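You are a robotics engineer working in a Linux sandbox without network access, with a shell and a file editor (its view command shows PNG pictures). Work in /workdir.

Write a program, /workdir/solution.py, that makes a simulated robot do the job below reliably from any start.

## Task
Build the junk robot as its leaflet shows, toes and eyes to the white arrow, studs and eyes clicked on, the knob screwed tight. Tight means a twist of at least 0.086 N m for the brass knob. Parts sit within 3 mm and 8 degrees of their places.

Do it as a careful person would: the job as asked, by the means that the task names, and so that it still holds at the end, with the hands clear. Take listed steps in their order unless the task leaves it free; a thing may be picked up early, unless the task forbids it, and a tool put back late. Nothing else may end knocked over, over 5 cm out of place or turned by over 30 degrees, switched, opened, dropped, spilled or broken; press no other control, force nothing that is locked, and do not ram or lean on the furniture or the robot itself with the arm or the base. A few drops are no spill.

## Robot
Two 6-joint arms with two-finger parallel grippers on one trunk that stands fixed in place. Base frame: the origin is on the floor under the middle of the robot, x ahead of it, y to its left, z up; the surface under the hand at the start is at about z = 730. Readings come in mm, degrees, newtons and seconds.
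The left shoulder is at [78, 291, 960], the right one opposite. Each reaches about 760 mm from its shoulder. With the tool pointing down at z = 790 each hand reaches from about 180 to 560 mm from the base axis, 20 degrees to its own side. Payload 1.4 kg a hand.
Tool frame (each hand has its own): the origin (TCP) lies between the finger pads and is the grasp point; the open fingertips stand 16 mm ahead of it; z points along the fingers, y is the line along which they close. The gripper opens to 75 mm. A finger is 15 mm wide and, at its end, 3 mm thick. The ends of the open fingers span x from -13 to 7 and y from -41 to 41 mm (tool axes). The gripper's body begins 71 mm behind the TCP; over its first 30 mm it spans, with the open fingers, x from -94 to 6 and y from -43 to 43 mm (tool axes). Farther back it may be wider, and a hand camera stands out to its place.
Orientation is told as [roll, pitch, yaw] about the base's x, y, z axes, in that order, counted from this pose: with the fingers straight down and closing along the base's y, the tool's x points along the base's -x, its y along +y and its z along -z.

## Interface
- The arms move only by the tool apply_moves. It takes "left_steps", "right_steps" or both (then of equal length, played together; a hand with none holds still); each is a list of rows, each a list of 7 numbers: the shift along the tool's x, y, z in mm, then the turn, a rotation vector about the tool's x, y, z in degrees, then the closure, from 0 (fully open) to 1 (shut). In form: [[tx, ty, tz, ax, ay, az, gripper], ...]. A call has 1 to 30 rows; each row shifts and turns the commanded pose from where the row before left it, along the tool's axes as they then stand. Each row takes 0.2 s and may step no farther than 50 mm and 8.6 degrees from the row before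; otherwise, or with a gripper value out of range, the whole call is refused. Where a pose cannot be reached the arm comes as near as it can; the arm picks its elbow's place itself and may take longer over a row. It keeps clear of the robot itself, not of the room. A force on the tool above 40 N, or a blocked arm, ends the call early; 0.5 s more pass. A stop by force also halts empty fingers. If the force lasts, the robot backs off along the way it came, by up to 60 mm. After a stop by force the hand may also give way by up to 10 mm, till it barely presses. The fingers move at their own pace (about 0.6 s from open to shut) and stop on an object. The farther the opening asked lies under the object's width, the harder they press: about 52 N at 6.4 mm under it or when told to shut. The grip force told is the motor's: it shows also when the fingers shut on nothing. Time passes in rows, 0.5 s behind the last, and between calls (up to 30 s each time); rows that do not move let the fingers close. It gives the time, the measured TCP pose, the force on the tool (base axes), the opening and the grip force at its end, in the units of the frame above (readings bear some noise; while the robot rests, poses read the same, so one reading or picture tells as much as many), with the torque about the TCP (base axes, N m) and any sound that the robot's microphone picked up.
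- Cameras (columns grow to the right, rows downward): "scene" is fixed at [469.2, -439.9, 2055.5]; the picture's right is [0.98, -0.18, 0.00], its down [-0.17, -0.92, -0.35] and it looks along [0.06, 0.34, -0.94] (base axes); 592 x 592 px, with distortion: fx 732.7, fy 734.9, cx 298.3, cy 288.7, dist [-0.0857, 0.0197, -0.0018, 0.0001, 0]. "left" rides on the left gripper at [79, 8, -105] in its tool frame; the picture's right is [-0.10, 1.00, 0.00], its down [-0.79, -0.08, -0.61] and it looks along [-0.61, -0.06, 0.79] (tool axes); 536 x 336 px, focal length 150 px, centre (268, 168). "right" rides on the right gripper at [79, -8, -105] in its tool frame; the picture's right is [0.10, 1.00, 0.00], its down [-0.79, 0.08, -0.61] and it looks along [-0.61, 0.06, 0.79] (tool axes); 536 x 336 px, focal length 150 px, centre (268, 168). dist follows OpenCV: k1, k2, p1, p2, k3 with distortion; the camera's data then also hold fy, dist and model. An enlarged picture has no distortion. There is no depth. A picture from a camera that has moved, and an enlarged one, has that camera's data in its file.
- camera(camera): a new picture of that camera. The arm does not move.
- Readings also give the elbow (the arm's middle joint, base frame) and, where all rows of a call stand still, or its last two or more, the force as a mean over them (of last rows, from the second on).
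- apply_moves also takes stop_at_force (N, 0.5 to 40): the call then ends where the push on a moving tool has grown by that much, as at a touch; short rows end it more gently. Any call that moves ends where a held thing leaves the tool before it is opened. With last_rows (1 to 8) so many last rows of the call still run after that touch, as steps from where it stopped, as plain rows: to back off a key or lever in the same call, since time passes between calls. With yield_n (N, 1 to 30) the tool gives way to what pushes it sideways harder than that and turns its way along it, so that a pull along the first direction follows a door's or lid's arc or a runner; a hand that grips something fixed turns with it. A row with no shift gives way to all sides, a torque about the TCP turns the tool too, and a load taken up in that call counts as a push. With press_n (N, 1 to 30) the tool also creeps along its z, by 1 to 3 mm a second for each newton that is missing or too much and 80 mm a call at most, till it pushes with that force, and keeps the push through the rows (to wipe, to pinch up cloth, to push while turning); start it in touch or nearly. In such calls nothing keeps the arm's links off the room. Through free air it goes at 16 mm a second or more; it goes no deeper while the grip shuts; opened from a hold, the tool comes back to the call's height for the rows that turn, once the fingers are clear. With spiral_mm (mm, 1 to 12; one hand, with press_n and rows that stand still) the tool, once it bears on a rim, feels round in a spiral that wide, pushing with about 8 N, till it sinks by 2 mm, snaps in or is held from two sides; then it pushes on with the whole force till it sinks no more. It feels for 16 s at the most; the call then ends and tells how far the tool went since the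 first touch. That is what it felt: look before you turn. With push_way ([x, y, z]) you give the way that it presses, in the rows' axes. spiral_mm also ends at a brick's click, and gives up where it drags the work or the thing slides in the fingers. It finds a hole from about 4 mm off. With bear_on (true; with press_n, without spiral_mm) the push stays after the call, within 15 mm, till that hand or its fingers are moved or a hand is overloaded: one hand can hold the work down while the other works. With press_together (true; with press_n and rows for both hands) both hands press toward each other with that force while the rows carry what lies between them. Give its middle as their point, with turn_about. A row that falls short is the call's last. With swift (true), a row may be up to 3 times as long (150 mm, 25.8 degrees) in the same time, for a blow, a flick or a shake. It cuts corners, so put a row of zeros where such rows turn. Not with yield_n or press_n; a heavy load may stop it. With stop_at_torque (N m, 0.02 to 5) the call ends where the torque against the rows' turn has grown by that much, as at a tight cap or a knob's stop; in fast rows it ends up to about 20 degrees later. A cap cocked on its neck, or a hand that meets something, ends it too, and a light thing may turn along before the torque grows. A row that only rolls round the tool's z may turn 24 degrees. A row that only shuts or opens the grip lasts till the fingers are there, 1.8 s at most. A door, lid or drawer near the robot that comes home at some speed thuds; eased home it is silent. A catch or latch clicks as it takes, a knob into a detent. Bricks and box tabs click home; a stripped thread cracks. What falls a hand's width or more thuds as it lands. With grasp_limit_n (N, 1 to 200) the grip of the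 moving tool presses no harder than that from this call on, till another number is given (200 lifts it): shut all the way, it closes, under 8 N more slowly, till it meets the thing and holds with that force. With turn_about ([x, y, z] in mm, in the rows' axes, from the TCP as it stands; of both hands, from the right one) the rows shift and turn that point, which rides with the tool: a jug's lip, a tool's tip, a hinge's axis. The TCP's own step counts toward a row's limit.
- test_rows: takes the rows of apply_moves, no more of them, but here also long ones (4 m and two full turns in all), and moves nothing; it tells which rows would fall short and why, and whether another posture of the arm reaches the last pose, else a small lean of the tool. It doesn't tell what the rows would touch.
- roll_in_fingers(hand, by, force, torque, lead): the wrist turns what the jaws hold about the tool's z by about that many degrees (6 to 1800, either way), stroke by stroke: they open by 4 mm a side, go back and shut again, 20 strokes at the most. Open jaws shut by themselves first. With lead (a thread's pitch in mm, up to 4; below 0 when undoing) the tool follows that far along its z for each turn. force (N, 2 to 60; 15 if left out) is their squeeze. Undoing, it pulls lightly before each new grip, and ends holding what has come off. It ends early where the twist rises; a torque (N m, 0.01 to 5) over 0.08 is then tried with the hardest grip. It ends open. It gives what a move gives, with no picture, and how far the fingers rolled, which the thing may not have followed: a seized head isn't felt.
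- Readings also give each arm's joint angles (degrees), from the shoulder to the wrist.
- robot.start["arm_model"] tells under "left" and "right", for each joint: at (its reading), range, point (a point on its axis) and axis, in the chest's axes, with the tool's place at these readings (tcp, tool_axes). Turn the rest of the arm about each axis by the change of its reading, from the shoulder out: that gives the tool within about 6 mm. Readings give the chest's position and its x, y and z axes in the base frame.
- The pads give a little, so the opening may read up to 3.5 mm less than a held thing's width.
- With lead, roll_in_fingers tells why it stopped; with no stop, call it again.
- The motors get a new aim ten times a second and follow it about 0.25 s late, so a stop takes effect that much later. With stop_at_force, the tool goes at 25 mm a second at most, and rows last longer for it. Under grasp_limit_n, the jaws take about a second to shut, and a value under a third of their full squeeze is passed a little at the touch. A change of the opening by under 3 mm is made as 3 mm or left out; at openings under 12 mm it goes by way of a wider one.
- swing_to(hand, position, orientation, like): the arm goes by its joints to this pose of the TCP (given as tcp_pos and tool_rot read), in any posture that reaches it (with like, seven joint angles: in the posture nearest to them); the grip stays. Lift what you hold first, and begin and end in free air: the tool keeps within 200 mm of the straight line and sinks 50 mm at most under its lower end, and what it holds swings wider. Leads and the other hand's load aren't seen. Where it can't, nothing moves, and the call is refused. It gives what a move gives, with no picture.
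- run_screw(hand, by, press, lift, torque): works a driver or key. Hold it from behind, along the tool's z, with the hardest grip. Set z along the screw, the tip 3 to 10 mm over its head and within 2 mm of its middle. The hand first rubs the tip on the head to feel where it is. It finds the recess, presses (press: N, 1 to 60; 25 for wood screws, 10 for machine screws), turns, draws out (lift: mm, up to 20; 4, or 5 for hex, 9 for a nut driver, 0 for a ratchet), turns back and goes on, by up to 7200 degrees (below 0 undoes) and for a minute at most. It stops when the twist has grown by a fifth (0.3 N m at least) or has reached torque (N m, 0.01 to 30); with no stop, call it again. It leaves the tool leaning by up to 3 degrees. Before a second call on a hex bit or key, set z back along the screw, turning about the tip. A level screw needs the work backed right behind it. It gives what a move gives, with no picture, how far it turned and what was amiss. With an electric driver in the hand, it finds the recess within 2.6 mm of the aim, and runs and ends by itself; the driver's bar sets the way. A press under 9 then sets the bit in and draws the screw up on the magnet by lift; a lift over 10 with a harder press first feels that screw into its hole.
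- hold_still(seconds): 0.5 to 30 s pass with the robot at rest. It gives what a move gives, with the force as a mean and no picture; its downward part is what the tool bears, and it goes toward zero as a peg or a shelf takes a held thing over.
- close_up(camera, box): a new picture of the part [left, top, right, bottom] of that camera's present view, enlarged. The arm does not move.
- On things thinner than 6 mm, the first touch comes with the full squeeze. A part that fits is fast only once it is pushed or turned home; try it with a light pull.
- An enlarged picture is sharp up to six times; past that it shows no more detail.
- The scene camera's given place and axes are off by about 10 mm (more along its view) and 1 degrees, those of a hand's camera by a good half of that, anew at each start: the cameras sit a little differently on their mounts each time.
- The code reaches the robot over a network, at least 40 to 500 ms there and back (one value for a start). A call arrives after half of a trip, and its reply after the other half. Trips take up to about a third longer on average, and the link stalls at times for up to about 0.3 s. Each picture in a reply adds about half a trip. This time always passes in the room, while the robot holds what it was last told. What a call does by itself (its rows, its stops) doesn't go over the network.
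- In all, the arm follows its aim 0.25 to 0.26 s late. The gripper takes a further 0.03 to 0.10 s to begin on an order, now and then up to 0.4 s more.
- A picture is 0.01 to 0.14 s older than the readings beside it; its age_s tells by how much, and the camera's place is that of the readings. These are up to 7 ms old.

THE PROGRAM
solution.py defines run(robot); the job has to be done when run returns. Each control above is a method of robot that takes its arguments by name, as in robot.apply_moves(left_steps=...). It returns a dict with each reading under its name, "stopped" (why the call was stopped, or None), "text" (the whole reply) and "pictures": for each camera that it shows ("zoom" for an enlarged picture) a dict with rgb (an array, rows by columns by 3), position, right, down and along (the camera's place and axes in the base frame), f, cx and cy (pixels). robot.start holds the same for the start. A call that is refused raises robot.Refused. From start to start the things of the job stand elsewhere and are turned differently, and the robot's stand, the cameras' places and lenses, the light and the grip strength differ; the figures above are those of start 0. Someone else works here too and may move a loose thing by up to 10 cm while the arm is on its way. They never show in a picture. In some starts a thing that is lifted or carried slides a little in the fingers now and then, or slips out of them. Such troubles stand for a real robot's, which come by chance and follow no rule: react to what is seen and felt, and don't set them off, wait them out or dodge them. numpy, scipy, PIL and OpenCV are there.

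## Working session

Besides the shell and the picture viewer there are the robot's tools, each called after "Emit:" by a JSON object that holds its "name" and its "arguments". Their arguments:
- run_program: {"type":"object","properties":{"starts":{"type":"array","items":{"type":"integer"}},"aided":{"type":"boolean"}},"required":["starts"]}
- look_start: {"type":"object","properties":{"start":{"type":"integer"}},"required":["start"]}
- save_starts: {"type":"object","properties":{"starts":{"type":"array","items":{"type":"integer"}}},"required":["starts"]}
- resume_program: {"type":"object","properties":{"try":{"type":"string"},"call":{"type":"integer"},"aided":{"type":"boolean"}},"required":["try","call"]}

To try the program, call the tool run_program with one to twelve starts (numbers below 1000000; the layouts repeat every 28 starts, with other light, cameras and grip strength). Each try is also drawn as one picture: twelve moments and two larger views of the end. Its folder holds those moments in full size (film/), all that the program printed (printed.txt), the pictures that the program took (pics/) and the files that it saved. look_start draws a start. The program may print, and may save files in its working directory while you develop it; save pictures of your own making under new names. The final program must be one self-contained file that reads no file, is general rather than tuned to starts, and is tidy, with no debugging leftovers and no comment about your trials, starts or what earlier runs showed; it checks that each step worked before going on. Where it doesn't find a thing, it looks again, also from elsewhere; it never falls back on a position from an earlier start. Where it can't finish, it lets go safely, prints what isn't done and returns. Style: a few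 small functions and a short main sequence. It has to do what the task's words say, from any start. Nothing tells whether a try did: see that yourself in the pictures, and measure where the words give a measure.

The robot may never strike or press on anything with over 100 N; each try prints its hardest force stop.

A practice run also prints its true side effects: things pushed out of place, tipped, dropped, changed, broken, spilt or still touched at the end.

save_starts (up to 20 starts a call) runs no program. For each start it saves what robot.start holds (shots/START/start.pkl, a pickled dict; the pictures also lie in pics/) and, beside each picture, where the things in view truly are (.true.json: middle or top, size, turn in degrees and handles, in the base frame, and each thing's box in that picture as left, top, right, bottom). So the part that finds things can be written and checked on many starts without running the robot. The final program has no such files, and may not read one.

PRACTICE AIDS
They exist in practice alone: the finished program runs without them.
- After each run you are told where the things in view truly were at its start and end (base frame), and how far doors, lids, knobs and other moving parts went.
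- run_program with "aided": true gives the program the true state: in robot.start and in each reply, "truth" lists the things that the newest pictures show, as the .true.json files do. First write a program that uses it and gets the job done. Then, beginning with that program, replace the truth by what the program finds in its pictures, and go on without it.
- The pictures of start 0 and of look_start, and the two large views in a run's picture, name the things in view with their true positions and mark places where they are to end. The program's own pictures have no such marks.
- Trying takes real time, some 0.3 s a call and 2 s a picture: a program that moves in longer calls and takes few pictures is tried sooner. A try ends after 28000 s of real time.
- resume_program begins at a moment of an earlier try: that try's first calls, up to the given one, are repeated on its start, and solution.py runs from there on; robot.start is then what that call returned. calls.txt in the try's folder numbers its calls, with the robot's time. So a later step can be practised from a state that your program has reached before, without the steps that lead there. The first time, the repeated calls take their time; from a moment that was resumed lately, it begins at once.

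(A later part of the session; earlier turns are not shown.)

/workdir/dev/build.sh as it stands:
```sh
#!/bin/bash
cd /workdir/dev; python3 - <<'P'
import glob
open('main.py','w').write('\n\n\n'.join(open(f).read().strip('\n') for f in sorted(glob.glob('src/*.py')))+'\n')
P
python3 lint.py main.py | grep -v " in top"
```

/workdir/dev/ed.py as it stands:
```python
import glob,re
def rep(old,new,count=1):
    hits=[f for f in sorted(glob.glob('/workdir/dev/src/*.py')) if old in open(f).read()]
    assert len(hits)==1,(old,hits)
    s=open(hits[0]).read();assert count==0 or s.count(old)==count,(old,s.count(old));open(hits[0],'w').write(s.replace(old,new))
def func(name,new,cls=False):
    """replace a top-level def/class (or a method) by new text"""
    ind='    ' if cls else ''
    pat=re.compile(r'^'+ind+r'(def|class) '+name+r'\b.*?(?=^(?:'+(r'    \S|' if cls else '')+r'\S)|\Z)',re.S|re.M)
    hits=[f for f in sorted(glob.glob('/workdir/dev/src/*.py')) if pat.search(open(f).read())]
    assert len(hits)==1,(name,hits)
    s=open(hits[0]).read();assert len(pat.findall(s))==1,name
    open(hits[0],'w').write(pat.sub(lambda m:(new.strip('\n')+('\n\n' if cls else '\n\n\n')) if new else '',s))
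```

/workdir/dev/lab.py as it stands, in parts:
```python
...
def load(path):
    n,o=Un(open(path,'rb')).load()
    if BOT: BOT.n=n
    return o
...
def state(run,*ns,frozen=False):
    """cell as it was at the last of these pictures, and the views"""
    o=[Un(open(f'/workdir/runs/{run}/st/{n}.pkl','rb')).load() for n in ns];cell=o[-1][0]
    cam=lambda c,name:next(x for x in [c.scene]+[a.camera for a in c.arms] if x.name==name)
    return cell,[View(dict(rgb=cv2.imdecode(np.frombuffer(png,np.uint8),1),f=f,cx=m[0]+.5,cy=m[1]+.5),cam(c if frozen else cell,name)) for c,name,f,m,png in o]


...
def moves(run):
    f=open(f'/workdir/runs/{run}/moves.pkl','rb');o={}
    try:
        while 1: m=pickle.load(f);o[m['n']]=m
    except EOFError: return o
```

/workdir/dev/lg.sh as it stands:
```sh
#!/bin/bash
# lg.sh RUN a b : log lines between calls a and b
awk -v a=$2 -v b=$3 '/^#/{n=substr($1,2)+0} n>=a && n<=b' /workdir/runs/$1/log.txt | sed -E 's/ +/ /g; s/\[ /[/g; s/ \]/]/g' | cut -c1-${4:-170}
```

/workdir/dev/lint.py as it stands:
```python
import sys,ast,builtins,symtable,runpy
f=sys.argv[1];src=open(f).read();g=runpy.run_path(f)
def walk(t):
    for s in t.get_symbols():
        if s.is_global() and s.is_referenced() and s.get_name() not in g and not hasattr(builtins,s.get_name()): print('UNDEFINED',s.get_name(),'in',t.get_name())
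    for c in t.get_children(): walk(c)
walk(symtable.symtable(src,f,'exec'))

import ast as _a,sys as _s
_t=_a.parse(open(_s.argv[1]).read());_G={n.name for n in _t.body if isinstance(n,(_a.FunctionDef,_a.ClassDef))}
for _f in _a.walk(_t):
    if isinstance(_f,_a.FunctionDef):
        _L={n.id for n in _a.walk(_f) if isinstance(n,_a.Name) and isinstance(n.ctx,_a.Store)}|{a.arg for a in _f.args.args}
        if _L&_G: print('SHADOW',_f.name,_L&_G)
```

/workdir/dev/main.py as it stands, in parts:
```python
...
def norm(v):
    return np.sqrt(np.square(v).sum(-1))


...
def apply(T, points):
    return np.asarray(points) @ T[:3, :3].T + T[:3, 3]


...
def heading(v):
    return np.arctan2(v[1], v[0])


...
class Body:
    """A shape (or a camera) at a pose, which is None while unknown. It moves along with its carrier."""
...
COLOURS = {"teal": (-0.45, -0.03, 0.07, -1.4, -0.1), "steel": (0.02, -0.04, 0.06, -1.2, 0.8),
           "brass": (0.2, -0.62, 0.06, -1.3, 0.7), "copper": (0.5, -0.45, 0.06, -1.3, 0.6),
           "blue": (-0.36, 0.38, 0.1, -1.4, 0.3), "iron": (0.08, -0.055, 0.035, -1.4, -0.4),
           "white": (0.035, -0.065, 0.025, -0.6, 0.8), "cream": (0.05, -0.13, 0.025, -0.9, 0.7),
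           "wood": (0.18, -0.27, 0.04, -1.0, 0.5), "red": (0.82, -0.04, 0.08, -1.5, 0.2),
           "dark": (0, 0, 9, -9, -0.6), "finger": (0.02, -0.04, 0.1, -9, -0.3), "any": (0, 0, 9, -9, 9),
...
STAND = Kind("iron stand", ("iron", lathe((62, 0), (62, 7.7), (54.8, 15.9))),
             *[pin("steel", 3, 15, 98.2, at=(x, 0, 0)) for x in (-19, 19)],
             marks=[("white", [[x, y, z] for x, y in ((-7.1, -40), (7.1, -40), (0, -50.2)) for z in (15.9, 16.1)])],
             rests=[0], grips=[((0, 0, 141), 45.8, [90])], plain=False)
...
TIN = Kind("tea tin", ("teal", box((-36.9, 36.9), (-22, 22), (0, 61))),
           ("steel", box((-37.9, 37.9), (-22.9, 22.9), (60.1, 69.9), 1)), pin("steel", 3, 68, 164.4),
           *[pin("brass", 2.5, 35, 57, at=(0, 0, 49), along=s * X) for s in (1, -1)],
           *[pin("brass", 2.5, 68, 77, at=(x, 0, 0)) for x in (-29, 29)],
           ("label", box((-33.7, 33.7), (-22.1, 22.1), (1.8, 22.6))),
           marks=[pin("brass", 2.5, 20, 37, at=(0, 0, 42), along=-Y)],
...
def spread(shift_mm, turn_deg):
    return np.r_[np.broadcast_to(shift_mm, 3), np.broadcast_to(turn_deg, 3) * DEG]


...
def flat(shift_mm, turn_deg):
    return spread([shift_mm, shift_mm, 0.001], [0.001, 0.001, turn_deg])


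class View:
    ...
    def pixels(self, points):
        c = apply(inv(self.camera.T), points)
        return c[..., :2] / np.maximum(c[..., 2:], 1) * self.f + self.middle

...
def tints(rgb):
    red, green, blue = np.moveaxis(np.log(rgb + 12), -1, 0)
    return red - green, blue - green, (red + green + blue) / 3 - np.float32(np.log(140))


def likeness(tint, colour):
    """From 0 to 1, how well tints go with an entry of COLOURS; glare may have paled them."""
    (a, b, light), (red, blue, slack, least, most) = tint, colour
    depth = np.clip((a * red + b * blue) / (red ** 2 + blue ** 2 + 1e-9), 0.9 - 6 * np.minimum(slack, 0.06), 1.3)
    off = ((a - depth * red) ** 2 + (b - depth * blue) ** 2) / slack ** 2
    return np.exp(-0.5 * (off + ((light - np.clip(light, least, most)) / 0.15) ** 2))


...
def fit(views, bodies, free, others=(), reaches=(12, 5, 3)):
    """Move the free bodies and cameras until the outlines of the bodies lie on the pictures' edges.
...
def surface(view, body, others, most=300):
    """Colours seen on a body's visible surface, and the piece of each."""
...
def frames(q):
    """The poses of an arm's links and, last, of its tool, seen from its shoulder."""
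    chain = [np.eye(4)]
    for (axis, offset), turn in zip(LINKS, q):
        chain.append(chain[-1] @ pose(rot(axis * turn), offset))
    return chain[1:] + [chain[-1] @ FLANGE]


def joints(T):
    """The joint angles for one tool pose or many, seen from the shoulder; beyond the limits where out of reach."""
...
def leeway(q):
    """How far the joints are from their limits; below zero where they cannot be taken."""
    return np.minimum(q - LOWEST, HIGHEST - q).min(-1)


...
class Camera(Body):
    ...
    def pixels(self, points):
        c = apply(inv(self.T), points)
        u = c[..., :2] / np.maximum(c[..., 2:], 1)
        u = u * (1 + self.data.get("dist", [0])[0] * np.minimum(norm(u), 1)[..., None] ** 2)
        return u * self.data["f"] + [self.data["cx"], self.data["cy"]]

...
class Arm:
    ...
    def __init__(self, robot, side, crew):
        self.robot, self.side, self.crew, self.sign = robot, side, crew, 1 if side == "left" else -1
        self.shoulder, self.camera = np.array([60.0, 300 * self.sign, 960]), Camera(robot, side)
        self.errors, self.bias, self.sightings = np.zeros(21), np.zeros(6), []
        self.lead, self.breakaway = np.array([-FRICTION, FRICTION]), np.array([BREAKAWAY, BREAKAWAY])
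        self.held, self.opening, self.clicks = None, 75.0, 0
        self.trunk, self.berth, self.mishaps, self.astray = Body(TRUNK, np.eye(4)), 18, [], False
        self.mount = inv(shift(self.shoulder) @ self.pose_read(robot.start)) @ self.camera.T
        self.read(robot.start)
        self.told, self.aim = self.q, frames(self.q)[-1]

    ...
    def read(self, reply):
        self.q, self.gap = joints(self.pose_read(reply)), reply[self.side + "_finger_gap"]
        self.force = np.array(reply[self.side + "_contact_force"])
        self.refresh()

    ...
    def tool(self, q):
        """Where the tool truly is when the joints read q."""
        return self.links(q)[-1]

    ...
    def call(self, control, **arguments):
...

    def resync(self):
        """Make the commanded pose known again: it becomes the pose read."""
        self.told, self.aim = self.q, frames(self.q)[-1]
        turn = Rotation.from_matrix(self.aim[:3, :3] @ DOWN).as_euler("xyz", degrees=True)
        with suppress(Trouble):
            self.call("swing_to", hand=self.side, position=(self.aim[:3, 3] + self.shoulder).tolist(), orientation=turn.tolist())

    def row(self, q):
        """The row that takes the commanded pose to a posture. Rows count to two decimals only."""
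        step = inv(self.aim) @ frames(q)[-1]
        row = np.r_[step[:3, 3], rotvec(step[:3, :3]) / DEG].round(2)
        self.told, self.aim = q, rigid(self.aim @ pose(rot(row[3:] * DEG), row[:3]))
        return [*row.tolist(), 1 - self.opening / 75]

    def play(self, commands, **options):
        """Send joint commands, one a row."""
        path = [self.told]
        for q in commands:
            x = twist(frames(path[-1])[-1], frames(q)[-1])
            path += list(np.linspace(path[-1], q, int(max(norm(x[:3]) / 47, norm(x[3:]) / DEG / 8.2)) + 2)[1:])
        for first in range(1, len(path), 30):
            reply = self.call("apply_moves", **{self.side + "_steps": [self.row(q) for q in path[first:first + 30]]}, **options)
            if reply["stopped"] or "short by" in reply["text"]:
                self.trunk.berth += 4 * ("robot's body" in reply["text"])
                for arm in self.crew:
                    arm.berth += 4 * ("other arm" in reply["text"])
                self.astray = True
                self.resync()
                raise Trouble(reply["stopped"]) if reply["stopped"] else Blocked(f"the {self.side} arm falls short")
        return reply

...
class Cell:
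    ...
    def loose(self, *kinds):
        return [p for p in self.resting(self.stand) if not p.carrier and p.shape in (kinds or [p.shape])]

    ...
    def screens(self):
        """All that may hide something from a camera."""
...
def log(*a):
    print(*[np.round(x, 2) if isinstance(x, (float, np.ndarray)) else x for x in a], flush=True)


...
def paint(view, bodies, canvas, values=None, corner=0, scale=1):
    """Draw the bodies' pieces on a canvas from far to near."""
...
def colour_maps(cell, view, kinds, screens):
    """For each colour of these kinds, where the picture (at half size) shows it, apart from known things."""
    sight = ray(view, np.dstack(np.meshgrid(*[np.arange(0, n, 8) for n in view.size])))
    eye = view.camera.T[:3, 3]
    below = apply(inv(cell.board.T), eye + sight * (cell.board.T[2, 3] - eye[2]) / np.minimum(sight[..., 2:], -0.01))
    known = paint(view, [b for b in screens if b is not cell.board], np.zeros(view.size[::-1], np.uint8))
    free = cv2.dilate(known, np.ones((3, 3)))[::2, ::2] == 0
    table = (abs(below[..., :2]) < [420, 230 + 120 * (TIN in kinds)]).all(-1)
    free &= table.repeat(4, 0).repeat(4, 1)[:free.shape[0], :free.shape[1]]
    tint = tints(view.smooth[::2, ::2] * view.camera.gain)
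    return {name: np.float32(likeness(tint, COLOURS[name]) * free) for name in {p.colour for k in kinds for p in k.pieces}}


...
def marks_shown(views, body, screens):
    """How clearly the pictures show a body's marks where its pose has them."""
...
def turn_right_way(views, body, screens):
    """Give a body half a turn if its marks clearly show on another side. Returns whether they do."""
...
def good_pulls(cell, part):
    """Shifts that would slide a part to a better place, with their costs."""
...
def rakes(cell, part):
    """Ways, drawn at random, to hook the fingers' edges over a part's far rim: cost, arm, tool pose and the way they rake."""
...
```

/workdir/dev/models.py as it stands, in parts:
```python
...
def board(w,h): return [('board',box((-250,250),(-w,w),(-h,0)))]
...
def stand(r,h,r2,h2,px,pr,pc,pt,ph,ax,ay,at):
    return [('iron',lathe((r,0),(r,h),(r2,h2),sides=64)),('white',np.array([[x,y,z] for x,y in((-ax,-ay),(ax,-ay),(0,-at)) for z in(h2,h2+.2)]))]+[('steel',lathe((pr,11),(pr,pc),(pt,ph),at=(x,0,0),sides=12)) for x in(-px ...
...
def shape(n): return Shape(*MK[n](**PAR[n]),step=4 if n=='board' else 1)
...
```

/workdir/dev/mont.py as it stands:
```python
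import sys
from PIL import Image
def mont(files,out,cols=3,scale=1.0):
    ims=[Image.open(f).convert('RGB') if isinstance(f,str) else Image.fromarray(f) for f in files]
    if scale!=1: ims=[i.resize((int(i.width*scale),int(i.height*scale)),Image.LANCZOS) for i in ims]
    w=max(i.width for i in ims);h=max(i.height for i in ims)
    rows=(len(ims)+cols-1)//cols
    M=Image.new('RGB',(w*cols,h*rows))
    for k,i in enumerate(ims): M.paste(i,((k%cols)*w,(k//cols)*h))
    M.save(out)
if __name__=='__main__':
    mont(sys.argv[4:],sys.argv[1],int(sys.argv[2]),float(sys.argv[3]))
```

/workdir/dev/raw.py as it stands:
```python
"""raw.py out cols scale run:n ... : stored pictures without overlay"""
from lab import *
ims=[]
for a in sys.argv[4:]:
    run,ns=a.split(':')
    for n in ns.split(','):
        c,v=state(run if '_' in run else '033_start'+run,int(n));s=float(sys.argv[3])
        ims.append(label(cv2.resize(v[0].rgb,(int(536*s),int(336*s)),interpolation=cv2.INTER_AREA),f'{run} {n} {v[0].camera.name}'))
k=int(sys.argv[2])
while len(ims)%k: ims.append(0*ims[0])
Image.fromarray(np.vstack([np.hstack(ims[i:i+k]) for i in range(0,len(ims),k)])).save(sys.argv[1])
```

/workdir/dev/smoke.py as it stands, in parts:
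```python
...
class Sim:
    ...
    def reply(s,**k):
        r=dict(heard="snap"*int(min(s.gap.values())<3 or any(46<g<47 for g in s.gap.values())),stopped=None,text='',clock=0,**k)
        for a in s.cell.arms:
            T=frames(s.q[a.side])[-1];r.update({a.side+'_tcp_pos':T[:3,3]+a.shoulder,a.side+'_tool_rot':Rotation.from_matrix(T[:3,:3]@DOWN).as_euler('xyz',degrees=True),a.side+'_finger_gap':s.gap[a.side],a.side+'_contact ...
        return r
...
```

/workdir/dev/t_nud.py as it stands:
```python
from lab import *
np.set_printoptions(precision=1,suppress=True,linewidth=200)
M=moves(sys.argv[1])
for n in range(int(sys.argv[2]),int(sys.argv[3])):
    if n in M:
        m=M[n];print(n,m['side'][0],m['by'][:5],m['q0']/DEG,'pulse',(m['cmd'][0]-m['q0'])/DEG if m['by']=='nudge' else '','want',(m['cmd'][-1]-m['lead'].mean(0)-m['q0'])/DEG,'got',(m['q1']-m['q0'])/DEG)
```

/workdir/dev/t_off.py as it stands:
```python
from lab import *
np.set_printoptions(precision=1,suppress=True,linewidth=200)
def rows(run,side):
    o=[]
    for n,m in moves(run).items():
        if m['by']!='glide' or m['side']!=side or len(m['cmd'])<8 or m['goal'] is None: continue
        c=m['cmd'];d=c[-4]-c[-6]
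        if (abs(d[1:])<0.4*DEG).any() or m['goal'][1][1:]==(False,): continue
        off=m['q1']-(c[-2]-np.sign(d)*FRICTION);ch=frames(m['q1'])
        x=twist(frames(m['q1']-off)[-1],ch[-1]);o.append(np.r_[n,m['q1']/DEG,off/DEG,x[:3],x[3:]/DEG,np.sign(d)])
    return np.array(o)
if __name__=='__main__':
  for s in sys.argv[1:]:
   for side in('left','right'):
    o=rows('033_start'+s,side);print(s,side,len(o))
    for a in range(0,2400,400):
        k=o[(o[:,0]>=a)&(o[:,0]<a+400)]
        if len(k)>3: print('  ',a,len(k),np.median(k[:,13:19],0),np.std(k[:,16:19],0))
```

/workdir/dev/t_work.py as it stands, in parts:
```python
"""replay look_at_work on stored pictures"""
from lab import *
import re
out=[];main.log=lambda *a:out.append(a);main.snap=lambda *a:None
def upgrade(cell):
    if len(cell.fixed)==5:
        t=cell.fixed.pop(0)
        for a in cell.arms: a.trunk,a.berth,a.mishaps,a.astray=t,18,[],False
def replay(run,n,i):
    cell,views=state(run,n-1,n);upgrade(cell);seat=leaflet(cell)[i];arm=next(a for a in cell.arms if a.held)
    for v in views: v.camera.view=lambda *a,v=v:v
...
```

View /tmp/a.png

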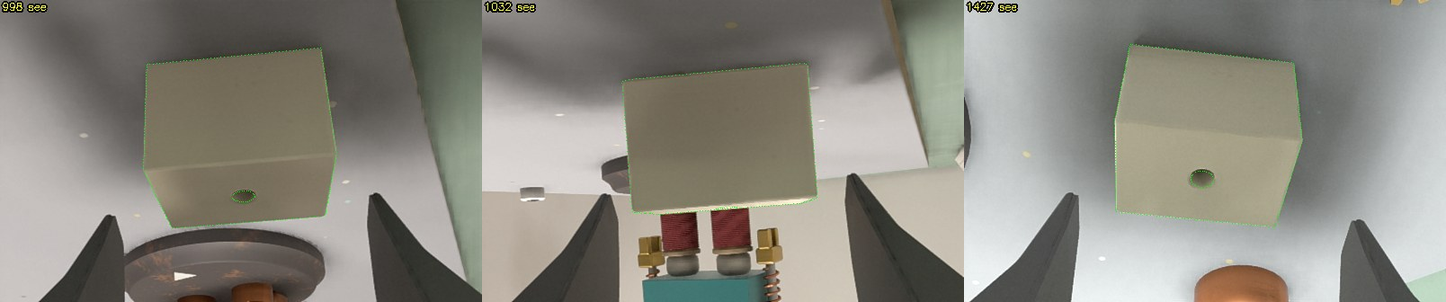

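```bash
cd /workdir/dev; cat > e_.py <<'E'
from ed import *
func('marks_shown','''def marks_shown(views, body, screens):
    """How clearly the pictures show a body's marks where its pose has them, set off from the face that bears them."""
    marks, evidence = Body(body.shape.marks, body.T), 0
    for view in views:
        colours, piece = surface(view, marks, [body] + screens)
        red, blue, light = tint = np.array(tints(colours))
        face = np.median(view.colours(view.pixels(apply(body.T, [[[x, -18, 15] for x in range(-20, 21, 4)]]))), 1)
        if body.shape is STAND:
            evidence += 2 * (light + 0.1).clip(-0.4, 0.4).sum()
        elif body.shape is TIN:  # its peg mirrors the teal
            evidence += (likeness((-0.35 * blue, blue, light + 0.2), COLOURS["brass"]) - 0.35).sum()
        else:
            evidence += (likeness(tint, marks.shape.colours[piece].T) * (norm((tint - tints(face)).T) > 0.2) - 0.35).sum()
    return evidence
''')
E
python3 e_.py; bash build.sh
cat > t_marks.py <<'E'
from t_work import *
np.set_printoptions(precision=0,suppress=True,linewidth=200)
for f in sorted(glob.glob('../runs/033_start*/log.txt')):
    run=f.split('/')[2];row=[];on=False
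    for l in open(f):
        if ' take ' in l or '====' in l: on='take spice' in l
        if on and '  marks' in l and '  sees' in last:
            cell,(v,)=state(run,int(l.split()[0][1:]));p=cell.head;fit([v],[p],{p:flat(2,3),v.camera:spread(.5,.15)},cell.screens(),(25,6,3));out.clear();turn_right_way([v],p,cell.screens());row.append(str(out[0][1].astype(int)))
        last=l
    print(run[9:],re.sub(' +',' ',' '.join(row[:6])))
E
python3 t_marks.py; python3 t_nud.py 033_start124 1738 1762 | sed -E 's/ +/ /g; s/\[ /[/g; s/ \]/]/g;s/-0\. /0 /g;s/ 0\. / 0 /g; s/pulse \[[^]]*\]//' | awk 'NR>5'
```

```text
118 [54 0 0 0] [54 0 0 -6] [ 52 0 0 -25] [ 21 -8 -6 -14] [ 17 -6 -5 -13]
124 [ 45 0 0 -28] [ 39 0 0 -22] [ 42 0 0 -26] [ 5 -25 -29 0] [ 5 -24 -27 0] [ 5 -25 -29 0]
127 [ 12 -11 -14 -5] [ 11 -9 -13 -5] [ 13 -11 -14 -6]
129 [10 -7 -9 -5] [ 8 -8 -10 -5] [ 9 -8 -11 -5] [5 0 0 0] [5 0 0 0] [5 0 0 0]
131 [ 18 -9 -12 -7] [13 -8 -9 -5] [ 16 -11 -14 -7] [ 5 -25 -27 0] [ -7 11 10 -11] [ 5 -19 -19 0]
135 [ 52 0 0 -27] [ 53 0 0 -25]
24 [ 5 -25 -31 0] [ 5 -24 -30 0] [ 5 -25 -31 0] [ 5 -25 -27 0] [ 5 -25 -27 0] [ 5 -24 -30 0]
25 [ 46 0 0 -28] [ 40 0 0 -25] [ 14 -11 -14 -5] [ 9 -12 -15 -3] [ 18 -10 -13 -7] [ 5 -25 -27 0]
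26 [17 -8 -8 -7] [12 -6 -6 -4] [17 -7 -9 -7] [ 16 -9 -12 -9] [16 -9 -8 -8]
27 
1743 r nudge [46.2 43.4 -24.9 23.7 12.3 -14.1]  want [0. 0 0. -0.5 0 0.] got [0 0.1 -0.1 -0.5 0 0.]
1744 r grip [46.2 43.5 -24.9 23.2 12.3 -14.1] pulse want [0. -0.1 0.1 0 0. -0.] got [0 0 0 0. 0.1 -0.]
1745 r nudge [46.2 43.5 -24.9 23.2 12.4 -14.1]  want [-0.1 0 0. 0.1 0.7 -1.5] got [-0.1 0 0 0 0.5 -1.4]
1746 r nudge [46.1 43.5 -24.9 23.2 12.9 -15.5]  want [0. 0 0. 0.1 0.5 -1.5] got [0 0 0 0 0.5 -1.4]
1747 r nudge [46. 43.5 -24.9 23.2 13.4 -16.9]  want [0. 0 0. 0.1 0.5 -1.5] got [0.1 -0.1 0.1 0 0.5 -1.3]
1748 r nudge [46.1 43.5 -24.9 23.2 13.9 -18.2]  want [-0.1 0 0. 0.1 0.7 -1.5] got [0 0 0 0. 0.6 -1.3]
1749 r nudge [46.1 43.4 -24.9 23.3 14.5 -19.5]  want [-0.1 0 0. 0.1 0.7 -1.5] got [0 0 0 0.1 0.7 -1.2]
1750 r nudge [46.1 43.4 -24.9 23.3 15.2 -20.7]  want [-0.1 0 0. 0.2 0.7 -1.5] got [-0.1 0 0.1 0 0.8 -1.1]
1751 r nudge [46. 43.4 -24.8 23.3 16. -21.8]  want [-0.1 0 0. 0.2 0.7 -1.5] got [-0.1 -0.1 0.2 0 0.7 -1.1]
1752 r nudge [45.9 43.3 -24.6 23.3 16.8 -23.]  want [-0.1 0 0. 0.2 0.7 -1.5] got [-0.1 0 0. 0 0.9 -1.1]
1753 r nudge [45.7 43.4 -24.6 23.4 17.7 -24.]  want [-0.1 0 0. 0.2 0.7 -1.5] got [-0.2 -0.1 0.2 -0.1 0.8 -0.8]
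1754 r nudge [45.6 43.3 -24.4 23.2 18.5 -24.8]  want [-0.1 0 0. 0.2 0.7 -1.5] got [-0.2 0 0 0.1 0.8 -0.8]
1755 r nudge [45.4 43.3 -24.4 23.3 19.3 -25.7]  want [-0.1 0 0. 0.2 0.7 -1.5] got [-0.1 0 0. 0.1 0.8 -1.]
1756 r nudge [45.3 43.3 -24.4 23.4 20.1 -26.6]  want [-0.2 0 0. 0.2 0.7 -1.5] got [-0.1 0 0.1 0 0.6 -0.6]
1757 r nudge [45.1 43.2 -24.3 23.4 20.7 -27.3]  want [-0.2 0 0. 0.2 0.6 -1.5] got [-0.2 -0.1 0.3 -0.1 0.7 -0.9]
1758 r nudge [45. 43.1 -24. 23.3 21.4 -28.2]  want [0. 0 0. 0.2 0.1 -1.5] got [-0.1 0 -0.1 0.2 0.4 -0.8]
1759 r grip [44.9 43.1 -24.1 23.5 21.8 -29.] pulse want [0.1 0 0.1 -0.1 -0.3 -0.7] got [0. 0 0.5 -0.1 -0.1 -0.3]
1760 r glide [44.9 43.1 -23.6 23.4 21.7 -29.3] pulse want [-2.1 -9. 7.1 2.5 1.5 -1.7] got [-1.9 -8.6 8.2 2.5 1.4 -1.6]
1761 r glide [43.1 34.5 -15.4 25.9 23.1 -30.9] pulse want [-0.5 -1.6 1. 0.8 0.3 -0.4] got [-0.4 -2. 2.8 0.3 0.1 -0.2]
```

```bash
cd /workdir/dev; bash lg.sh 033_start124 500 700 125 | grep -vE "marks|gap|hold| trim [0-9]|tried" | head -24;  bash lg.sh 033_start124 0 1460 110 | grep -E "(found|examined|take|drag) spring" | head; ls ../runs/033_start124/ov | awk -F_ '$1>505 && $1<570' | tr '\n' ' '
```

```text
#502 found eye 0.4 [659.56 121.92 735.45] 180.0 False
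#509 examined eye 0.34 [660.39 121.82 734.01] [0.83 -0.1 -1.44]
#509 drag eye left [670.59 113.54 746.04] [-92.71 73.96 0.] [-12.06 75.46 -40.99 7.69 -25.44 14.34]
#513 sees 0.31 0.56 [1.04 -0.7 -0. 0. 0. -0.37]
#513 !! Trying again: the eye does not lie as expected
#533 examined eye 0.33 [661.9 121.63 733.32] [1.51 -0.19 -2.13]
#533 drag eye left [671.97 112.53 745.71] [-85.89 77.14 0.] [-14.4 72.07 -33.38 0.57 -16.47 12.85]
#537 sees 0.36 0.51 [-0.07 -0.67 -0. 0. 0. 0.37]
#554 found eye 0.42 [594.45 188.19 735.45] 180.0 False
#561 examined eye 0.34 [595.4 187.15 732.84] [0.95 -1.04 -2.61]
#561 drag eye left [604.66 179.25 748.32] [-24.73 17.18 0.] [-13.14 62.33 -23.61 18.34 -3.96 13.98]
#565 sees 0.32 0.28 [0.13 0.19 -0.26 1.01 -3.18 -0.97]
#565 !! Trying again: the eye does not lie as expected
#586 examined eye 0.31 [594.73 188.18 733.9] [-0.66 1.03 1.06]
#586 take eye left lean -150.0 [594.73 188.18 735.45]
#591 sees 0.32 0.39 [-1.27 -0.77 -0. 0. -0. -0.16]
#591 !! Trying again: the eye does not lie as expected
#610 examined eye 0.32 [595.49 187.2 733.06] [0.76 -0.98 -2.39]
#610 drag eye left [602.15 177.01 747.13] [-20.94 30.51 0.] [-11.62 58.35 -12.93 7.33 -12.79 26.54]
#615 sees 0.33 0.3 [-0.15 -0.05 -0.3 0.68 -2.89 1.55]
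#615 !! Trying again: the eye does not lie as expected
#635 examined eye 0.37 [595.92 187.84 732.33] [0.42 0.64 -0.73]
#635 take eye left lean -157.5 [595.92 187.84 735.45]
#640 sees 0.37 0.41 [-1.73 1.14 -0. -0. -0. 0.48]
#23 found spring arm 0.58 [632.24 -41.41 746.17] 4.2 False
#23 found spring arm 0.56 [710.01 17.93 736.1] 0.0 True
#104 examined spring arm 0.72 [586.1 -12.21 750.47] [-46.14 29.2 4.3]
#134 found spring arm 0.38 [615.96 -39.73 751.17] 7.11 False
#140 examined spring arm 0.7 [631.21 -41.89 746.92] [15.25 -2.17 -4.25]
#662 take spring arm right lean 37.5 [631.21 -41.89 746.92]
#784 take spring arm right lean 0.0 [421.22 -66.79 748.1]
#804 take spring arm right lean 0.0 [492.43 -92.4 748.1]
#1103 take spring arm left lean 30.0 [479.4 -15.19 748.1]
#1168 found spring arm 0.58 [709.97 17.86 736.3] 1.25 False
0508_hand.jpg 0509_exam.jpg 0512_hand.jpg 0513_see.jpg 0529_hand.jpg 0532_hand.jpg 0533_exam.jpg 0536_hand.jpg 0537_see.jpg 0557_hand.jpg 0560_hand.jpg 0561_exam.jpg 0564_hand.jpg 0565_see.jpg 
```

```bash
cd /workdir/dev; python3 - <<'E'
from lab import *
d='../runs/033_start124/ov/'
a=[np.hstack([cv2.imread(d+f) for f in fs]) for fs in (('0509_exam.jpg','0513_see.jpg'),('0561_exam.jpg','0565_see.jpg'))]
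cv2.imwrite('/tmp/a.png',cv2.resize(np.vstack(a),None,fx=.85,fy=.85,interpolation=cv2.INTER_AREA))
c,_=load('../runs/033_start124/ck1490.pkl');p=c.loose(LIMB)[0]
print(apply(inv(c.board.T),apply(p.T,[[0,0,6],[0,-70,6]])),apply(p.T,[[0,0,6],[0,-70,6]]),[norm(apply(p.T,[[0,0,6],[0,-70,6]])[:,:2]-a.shoulder[:2]-a.errors[:2]) for a in c.arms],heading(c.board.T[:,0])/DEG)
r=list(rakes(c,p));print(len(r),sorted((a.side[0],round(heading(w)/DEG)) for _,a,T,w in r)[::6],len(good_pulls(c,p)),sorted(round(heading(x)/DEG) for _,x in good_pulls(c,p)))
E
```

```text
[[261.44 122.05  -5.9 ]
 [253.12 191.56  -5.9 ]] [[688.85  -9.82 736.1 ]
 [731.14  45.96 736.1 ]] [array([713.93, 731.38]), array([691.37, 753.88])] -44.0
1 [('r', 111)] 39 [-139, -137, -136, -136, -135, -135, -134, -133, -132, -132, -132, -131, -127, -126, -124, -124, -124, -122, -121, -121, -120, -120, -119, -119, -119, -119, -117, -117, -116, -115, -114, -114, -113, -111, -111, -109, -107, -104, -101, -101]
```

View /tmp/a.png

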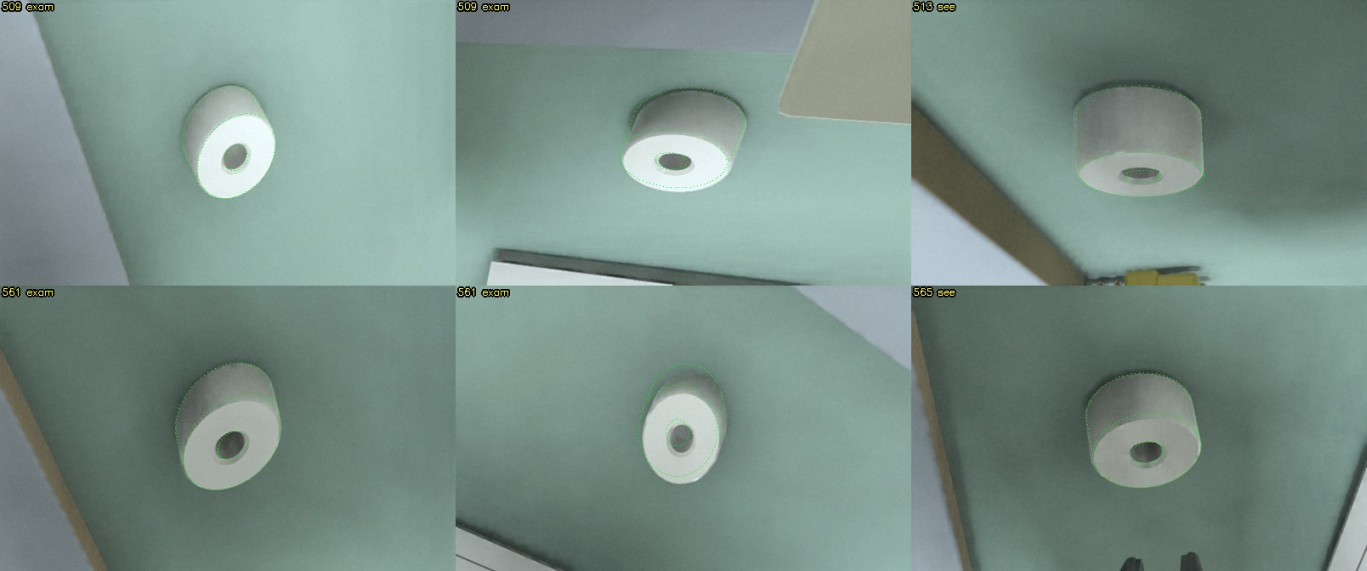

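```bash
cd /workdir/dev; for s in 24 25 26 118 124 129 135; do echo -n "$s: "; grep -E "  stroke|  out |knob does|==== seat 18" ../runs/033_start$s/log.txt | awk '/stroke/{if($3>8) printf "[%d %.0f %.2f] ",$3,$4,$5; else {n++; t=$4; m=m+$5}} /  out/{o=$3} /====/{printf "|n=%d t=%.0f m=%.2f out=%s| ",n,t,m/(n+1e-9),o} /knob does/{printf "LOST%s n=%d ",$1,n} END{print ""}'; done; grep -h -B1 "does not lie as" ../runs/03[03]_start*/log.txt | grep sees | awk '{printf "%s/%s ",$3,$4}'; echo; grep -h "  sees" ../runs/033_start*/log.txt | awk '{h[int($3*20)]++} END{for(i=0;i<17;i++) printf "%.2f:%d ",i/20,h[i]}'; echo; python3 - <<'E'
from lab import *
import re
np.set_printoptions(precision=0,suppress=True)
for f in sorted(glob.glob('../runs/03[03]_start*/log.txt')):
    run=f.split('/')[2];M=moves(run) if os.path.exists(f'../runs/{run}/moves.pkl') else {};cks=glob.glob(f'../runs/{run}/ck*.pkl')
    if not cks: continue
    c,_=load(cks[0]);pos=lambda m,k='q1':apply(inv(c.board.T),c.arms[m['side']=='right'].tool(m[k])[:3,3])
    off=[(n,m['held'][-3:]) for n,m in M.items() if m['held'] and m['by']=='glide' and (abs(pos(m)[:2])>[300,215]).any()]
    sl=[int(x) for x in re.findall(r'#(\d+) !!.*left the tool',open(f).read())]
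    print(run[:3],run[9:],'off board',len(off),[(n,(m:=M[max(k for k in M if k<n and M[k]['held'])])['held'][-4:],*pos(m).round().astype(int).tolist()) for n in sl])
E
```

```text
24: LOST#2076 n=0 |n=0 t=0 m=0.00 out=| 
25: |n=0 t=0 m=0.00 out=| [28 -34 0.27] [32 -33 0.20] [36 -33 0.22] |n=19 t=-122 m=0.01 out=0.41| 
26: |n=0 t=0 m=0.00 out=| [28 -34 0.18] [32 -32 0.05] [36 -34 0.04] [40 -34 0.08] [44 -33 0.18] LOST#1777 n=19 [28 -34 0.14] [32 -34 0.15] [36 -34 0.17] |n=23 t=-130 m=0.02 out=0.0| [28 -34 0.22] [32 -32 0.18] [36 -34 0.22] 
118: |n=0 t=0 m=0.00 out=| [28 -35 0.18] [32 -33 0.11] [36 -34 0.15] |n=19 t=-130 m=0.02 out=0.16| 
124: |n=0 t=0 m=0.00 out=| [28 -34 0.24] [32 -30 0.26] [36 -25 0.17] |n=18 t=-130 m=0.03 out=0.11| 
129: |n=0 t=0 m=0.00 out=| [28 -34 0.17] [32 -32 0.13] [36 -33 0.15] |n=21 t=-122 m=0.00 out=-0.03| 
135: |n=0 t=0 m=0.00 out=| [28 -34 0.20] [32 -31 0.22] [36 -28 0.24] LOST#2066 n=19 
0.0/0.0 0.08/0.66 0.0/0.0 0.0/0.0 0.22/0.72 0.29/0.66 0.31/0.52 0.0/0.0 0.0/0.0 0.18/0.82 0.07/0.36 0.07/0.51 0.17/0.5 0.28/0.61 0.31/0.56 0.32/0.28 0.32/0.39 0.33/0.3 0.32/0.39 0.29/0.43 0.31/0.37 0.33/0.35 0.0/0.0 0.13/0.49 0.09/0.37 0.2/0.71 0.19/0.21 0.17/0.39 0.33/0.8 0.18/0.63 
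0.00:1 0.05:1 0.10:1 0.15:3 0.20:1 0.25:1 0.30:11 0.35:32 0.40:27 0.45:55 0.50:129 0.55:173 0.60:171 0.65:205 0.70:130 0.75:33 0.80:0 
030 14 off board 10 []
030 15 off board 8 [(1459, 'eye', -28, 22, 186)]
030 17 off board 5 [(3028, 'knob', -91, -229, 37)]
030 18 off board 9 []
030 19 off board 7 []
030 20 off board 8 []
030 21 off board 8 []
030 22 off board 1 []
030 23 off board 10 [(161, 'shoe', -144, 10, 43)]
033 118 off board 12 []
033 124 off board 11 []
033 127 off board 5 [(801, ' arm', 154, 32, 34)]
033 129 off board 5 [(1163, 'eye', 200, -23, 33)]
033 131 off board 8 []
033 135 off board 9 []
033 24 off board 10 [(202, 'shoe', 237, -3, 25), (234, 'shoe', 237, -6, 39), (1148, ' tin', 82, -120, 35)]
033 25 off board 7 [(929, ' cog', 43, 165, 42)]
033 26 off board 11 [(595, ' cog', -1, 132, 43), (1943, ' tin', -13, 49, 187)]
033 27 off board 2 [(323, 'reel', -99, -111, 54)]
```

```bash
cd /workdir/dev; python3 mont.py /tmp/a.png 4 0.75 ../runs/033_start26/ov/1777_see.jpg ../runs/033_start135/ov/2066_see.jpg ../runs/033_start24/ov/2076_see.jpg ../runs/033_start27/film/11*.png; bash lg.sh 033_start26 1745 1800 100 | grep -E "sees|stroke|turned|seat"; bash lg.sh 033_start135 2045 2113 100 | grep -E "sees|stroke|turned|seat"; bash lg.sh 033_start26 1900 1966 100 | grep -vE "marks"
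```

```text
#1746 stroke 28 -34.22 0.18
#1748 sees 0.49 0.84 [-0.03 -0.01 -0.02 0.01 -0.02 -0.]
#1750 sees 0.49 0.82 [0.02 -0.05 0.07 0.02 -0.01 0.]
#1753 stroke 32 -32.15 0.05
#1755 sees 0.55 0.84 [0. -0.05 -0. 0.02 -0.01 0.]
#1757 sees 0.55 0.83 [0.02 -0.06 -0.02 0.03 -0.01 0.]
#1760 stroke 36 -34.08 0.04
#1762 sees 0.55 0.84 [0.01 -0.04 -0.1 0.02 -0.01 0.]
#1764 sees 0.55 0.84 [0.01 -0.06 0.14 0.02 -0.01 0.]
#1768 stroke 40 -34.35 0.08
#1770 sees 0.53 0.8 [-0.02 -0.03 0.04 0.01 -0.02 0.]
#1772 sees 0.56 0.83 [-0. -0.04 0.01 0.02 -0.01 0.]
#1775 stroke 44 -32.76 0.18
#1777 sees 0.18 0.63 [0.01 -0.01 -0.9 0. -0. 0.]
#1790 turned iron stand [3.27 10.55 0. -0. -0. -0.46]
#1790 turned spice tin [-0. -0. -0. 0. -0. -27.71]
#1797 seat 0.46 [-0.12 -0.39 0.03] [0.21 -1.16 1.46]
#2047 stroke 28 -33.96 0.2
#2049 sees 0.53 0.81 [-0.05 0.04 -0.04 -0. -0.03 -0.]
#2051 sees 0.52 0.84 [-0.02 -0. -0.01 0. -0.02 -0.]
#2054 stroke 32 -31.46 0.22
#2056 sees 0.53 0.79 [-0.04 -0.04 0.07 0.01 -0.02 0.]
#2058 sees 0.58 0.83 [0. -0.08 0. 0.03 -0.01 0.]
#2064 stroke 36 -28.03 0.24
#2066 sees 0.2 0.71 [-0.01 0.04 -1.07 -0.01 -0. -0.]
#2080 turned iron stand [-9.15 5.75 0. -0. -0. -3.15]
#2080 turned spice tin [0. 0. 0. -0. 0. -19.56]
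#2087 seat 0.33 [-0.09 -0.35 -0.04] [0.25 0.53 5.05]
#2095 sees 0.39 0.8 [-0.12 0.12 -0.1 -0.02 -0.03 0.]
#2097 sees 0.56 0.82 [-0.11 0.06 0.13 0.01 -0.04 0.]
#2102 stroke 8 -129.69 0.04
#2104 sees 0.52 0.82 [-0.09 0.04 0.03 0.01 -0.03 0.]
#2109 stroke 8 -129.85 0.03
#2111 sees 0.51 0.8 [-0.06 0.02 -0.01 0. -0.03 0.]
#1901 seat 0.6 [-0.09 -0.17 0.19] [-0.05 -0.01 1.66]
#1901 == ckpt clock 3507 cpu 391 real 5702
#1901 ==== seat 18 brass knob
#1906 seat 0.46 [0.21 -0.44 0.05] [0.18 -0.26 -2.87]
#1911 sees 0.39 0.84 [0.01 -0.03 -0.02 0.01 -0.02 -0.]
#1913 sees 0.43 0.78 [-0.05 0.01 -0.13 0.01 -0.01 -0.]
#1928 trim failed 13 [-0.87 1.01 -1.7]
#1940 trim failed 12 [-2.62 2.22 -5.71]
#1943 !! Trying again: stopped in row 11 (left hand): the held thing left the tool; the commanded po
#1964 seat 0.43 [0.11 -0.41 0.14] [1.26 -0.62 -3.08]
```

View /tmp/a.png

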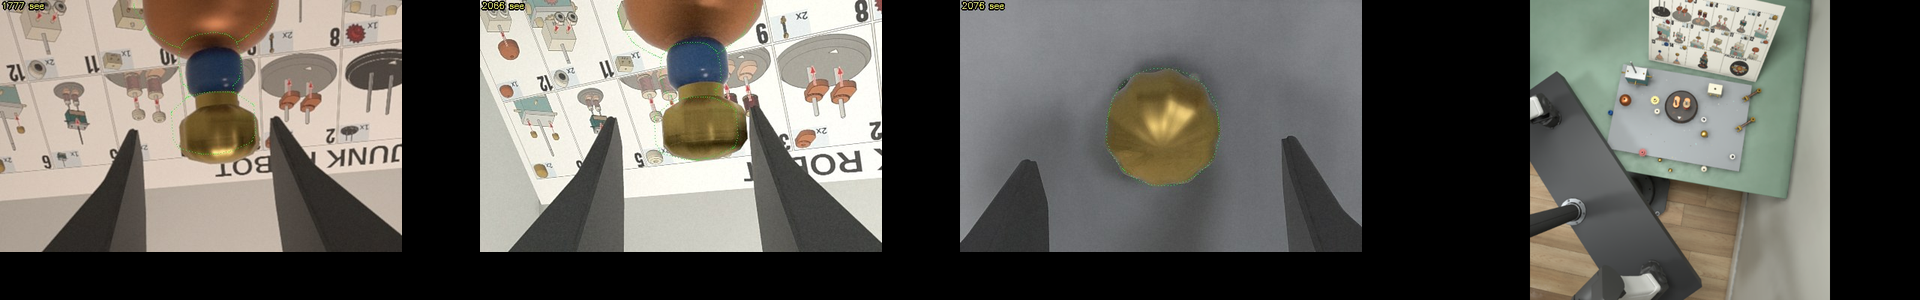

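```bash
cd /workdir/dev
python3 raw.py /tmp/a.png 5 0.62 25:$(ls ../runs/033_start25/ov | awk -F_ '$1>1170 && $1<1210 && /hand/{printf "%d,",$1}' | sed 's/,$//'),$(ls ../runs/033_start25/ov | grep hand | tail -5 | head -3 | awk -F_ '{printf "%d,",$1}' | sed 's/,$//')
```

```text
(no output)
```

View /tmp/a.png

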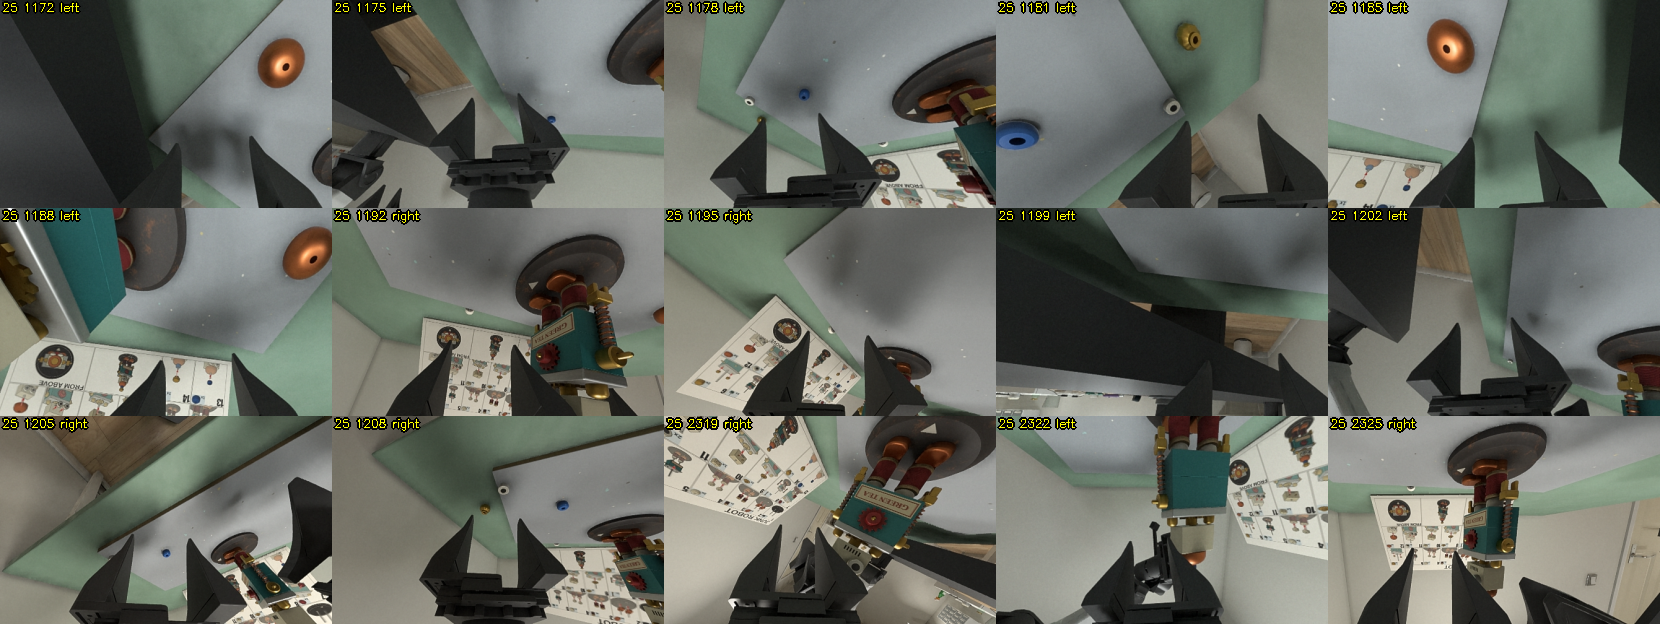

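```bash
cd /workdir/dev; cat > e_.py <<'E'
from ed import *
# search
rep('''    known = paint(view, [b for b in screens if b is not cell.board], np.zeros(view.size[::-1], np.uint8))
''','''    grounds = [cell.board] + [cell.stand] * bool(cell.tin.carrier)
    whites = [cell.easel, Body(STAND.marks, cell.stand.T)] if cell.seats[0].part and TIN not in kinds else []
    known = paint(view, [b for b in screens if b not in grounds] + whites, np.zeros(view.size[::-1], np.uint8))
''')
rep("[420, 230 + 120 * (TIN in kinds)]","[420, 350 if whites or TIN in kinds else 230]")
# resync
func('resync','''    def resync(self):
        """Make the commanded pose known again: it becomes the pose read, as it does by itself when a call is stopped."""
        q, T = self.q, frames(self.q)[-1]
        turn = Rotation.from_matrix(T[:3, :3] @ DOWN).as_euler("xyz", degrees=True)
        with suppress(Trouble):
            self.call("swing_to", hand=self.side, position=(T[:3, 3] + self.shoulder).tolist(), orientation=turn.tolist())
            self.told, self.aim, self.rows = q, T, 0
''',cls=True)
rep('''                    arm.berth += 4 * ("other arm" in reply["text"])
                self.astray = True
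                self.resync()
''','''                    arm.berth += 4 * ("other arm" in reply["text"])
                    arm.told, arm.aim = arm.q, frames(arm.q)[-1]
                    arm.resync()
                    arm.rows = np.inf
''')
rep("self.mishaps, self.astray = Body(TRUNK, np.eye(4)), 18, [], False","self.mishaps, self.rows = Body(TRUNK, np.eye(4)), 18, [], 0")
E
python3 - <<'E'
from lab import *
np.set_printoptions(precision=2,suppress=True,linewidth=200)
for s in (118,129,25):
    M=moves(f'033_start{s}');print(s,[sum(len(m['cmd']) for m in M.values() if m['side']==k) for k in('left','right')])
E
grep -h "left the tool" ../runs/033_start26/log.txt | head -1 | cut -c1-400; grep -h "force on the tool" ../runs/033_start25/log.txt | head -1 | cut -c1-400;  bash lg.sh 033_start25 484 500 100 | grep -v marks; python3 t_off.py 129 | cut -c1-60
```

```text
118 [7467, 2951]
129 [6491, 2625]
25 [6884, 5827]
#595 !! Trying again: stopped in row 7 (left hand): the held thing left the tool; the commanded pose is now the measured one
#497 !! Trying again: stopped in row 4 (right hand): the force on the tool passed its limit at 40 N (the readings are from after the stop); the commanded pose is now the measured one
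#491 sees 0.71 0.92 [0.56 0.72 -0. -0. -0. -0.28]
#493 sees 0.74 0.93 [-0.2 0.93 0. -0. 0. -0.08]
#497 !! Trying again: stopped in row 4 (right hand): the force on the tool passed its limit at 40 N 
129 left 91
   0 18 [-1.9  0.6 -2.   0.1  0.5  0. ] [0.3 0.5 0.4]
   400 19 [-1.1 -0.   1.4  0.1  0.2  0.1] [0.4 0.6 0.4]
   800 20 [-1.3 -0.2 -0.6  0.2  0.6  0.1] [0.4 0.6 0.3]
   1200 29 [-3.5 -0.2 -0.5  0.   0.7 -0.5] [0.2 0.2 0.2]
   1600 5 [-5.2 -1.7 -2.8  0.3  0.6  0.1] [0.4 0.5 0.1]
129 right 49
   0 24 [-0.5 -1.3 -2.7 -0.1  0.3  0. ] [0.4 0.5 0.3]
   400 5 [ 1.9  0.   0.2 -0.2  0.1  0.1] [0.1 0.2 0.3]
   800 12 [ 1.1 -0.2 -0.1 -0.   0.2  0.1] [0.4 0.6 0.1]
   1200 6 [-0.8  1.5 -0.7 -0.1  0.2  0.1] [0.4 0.4 0.1]
```

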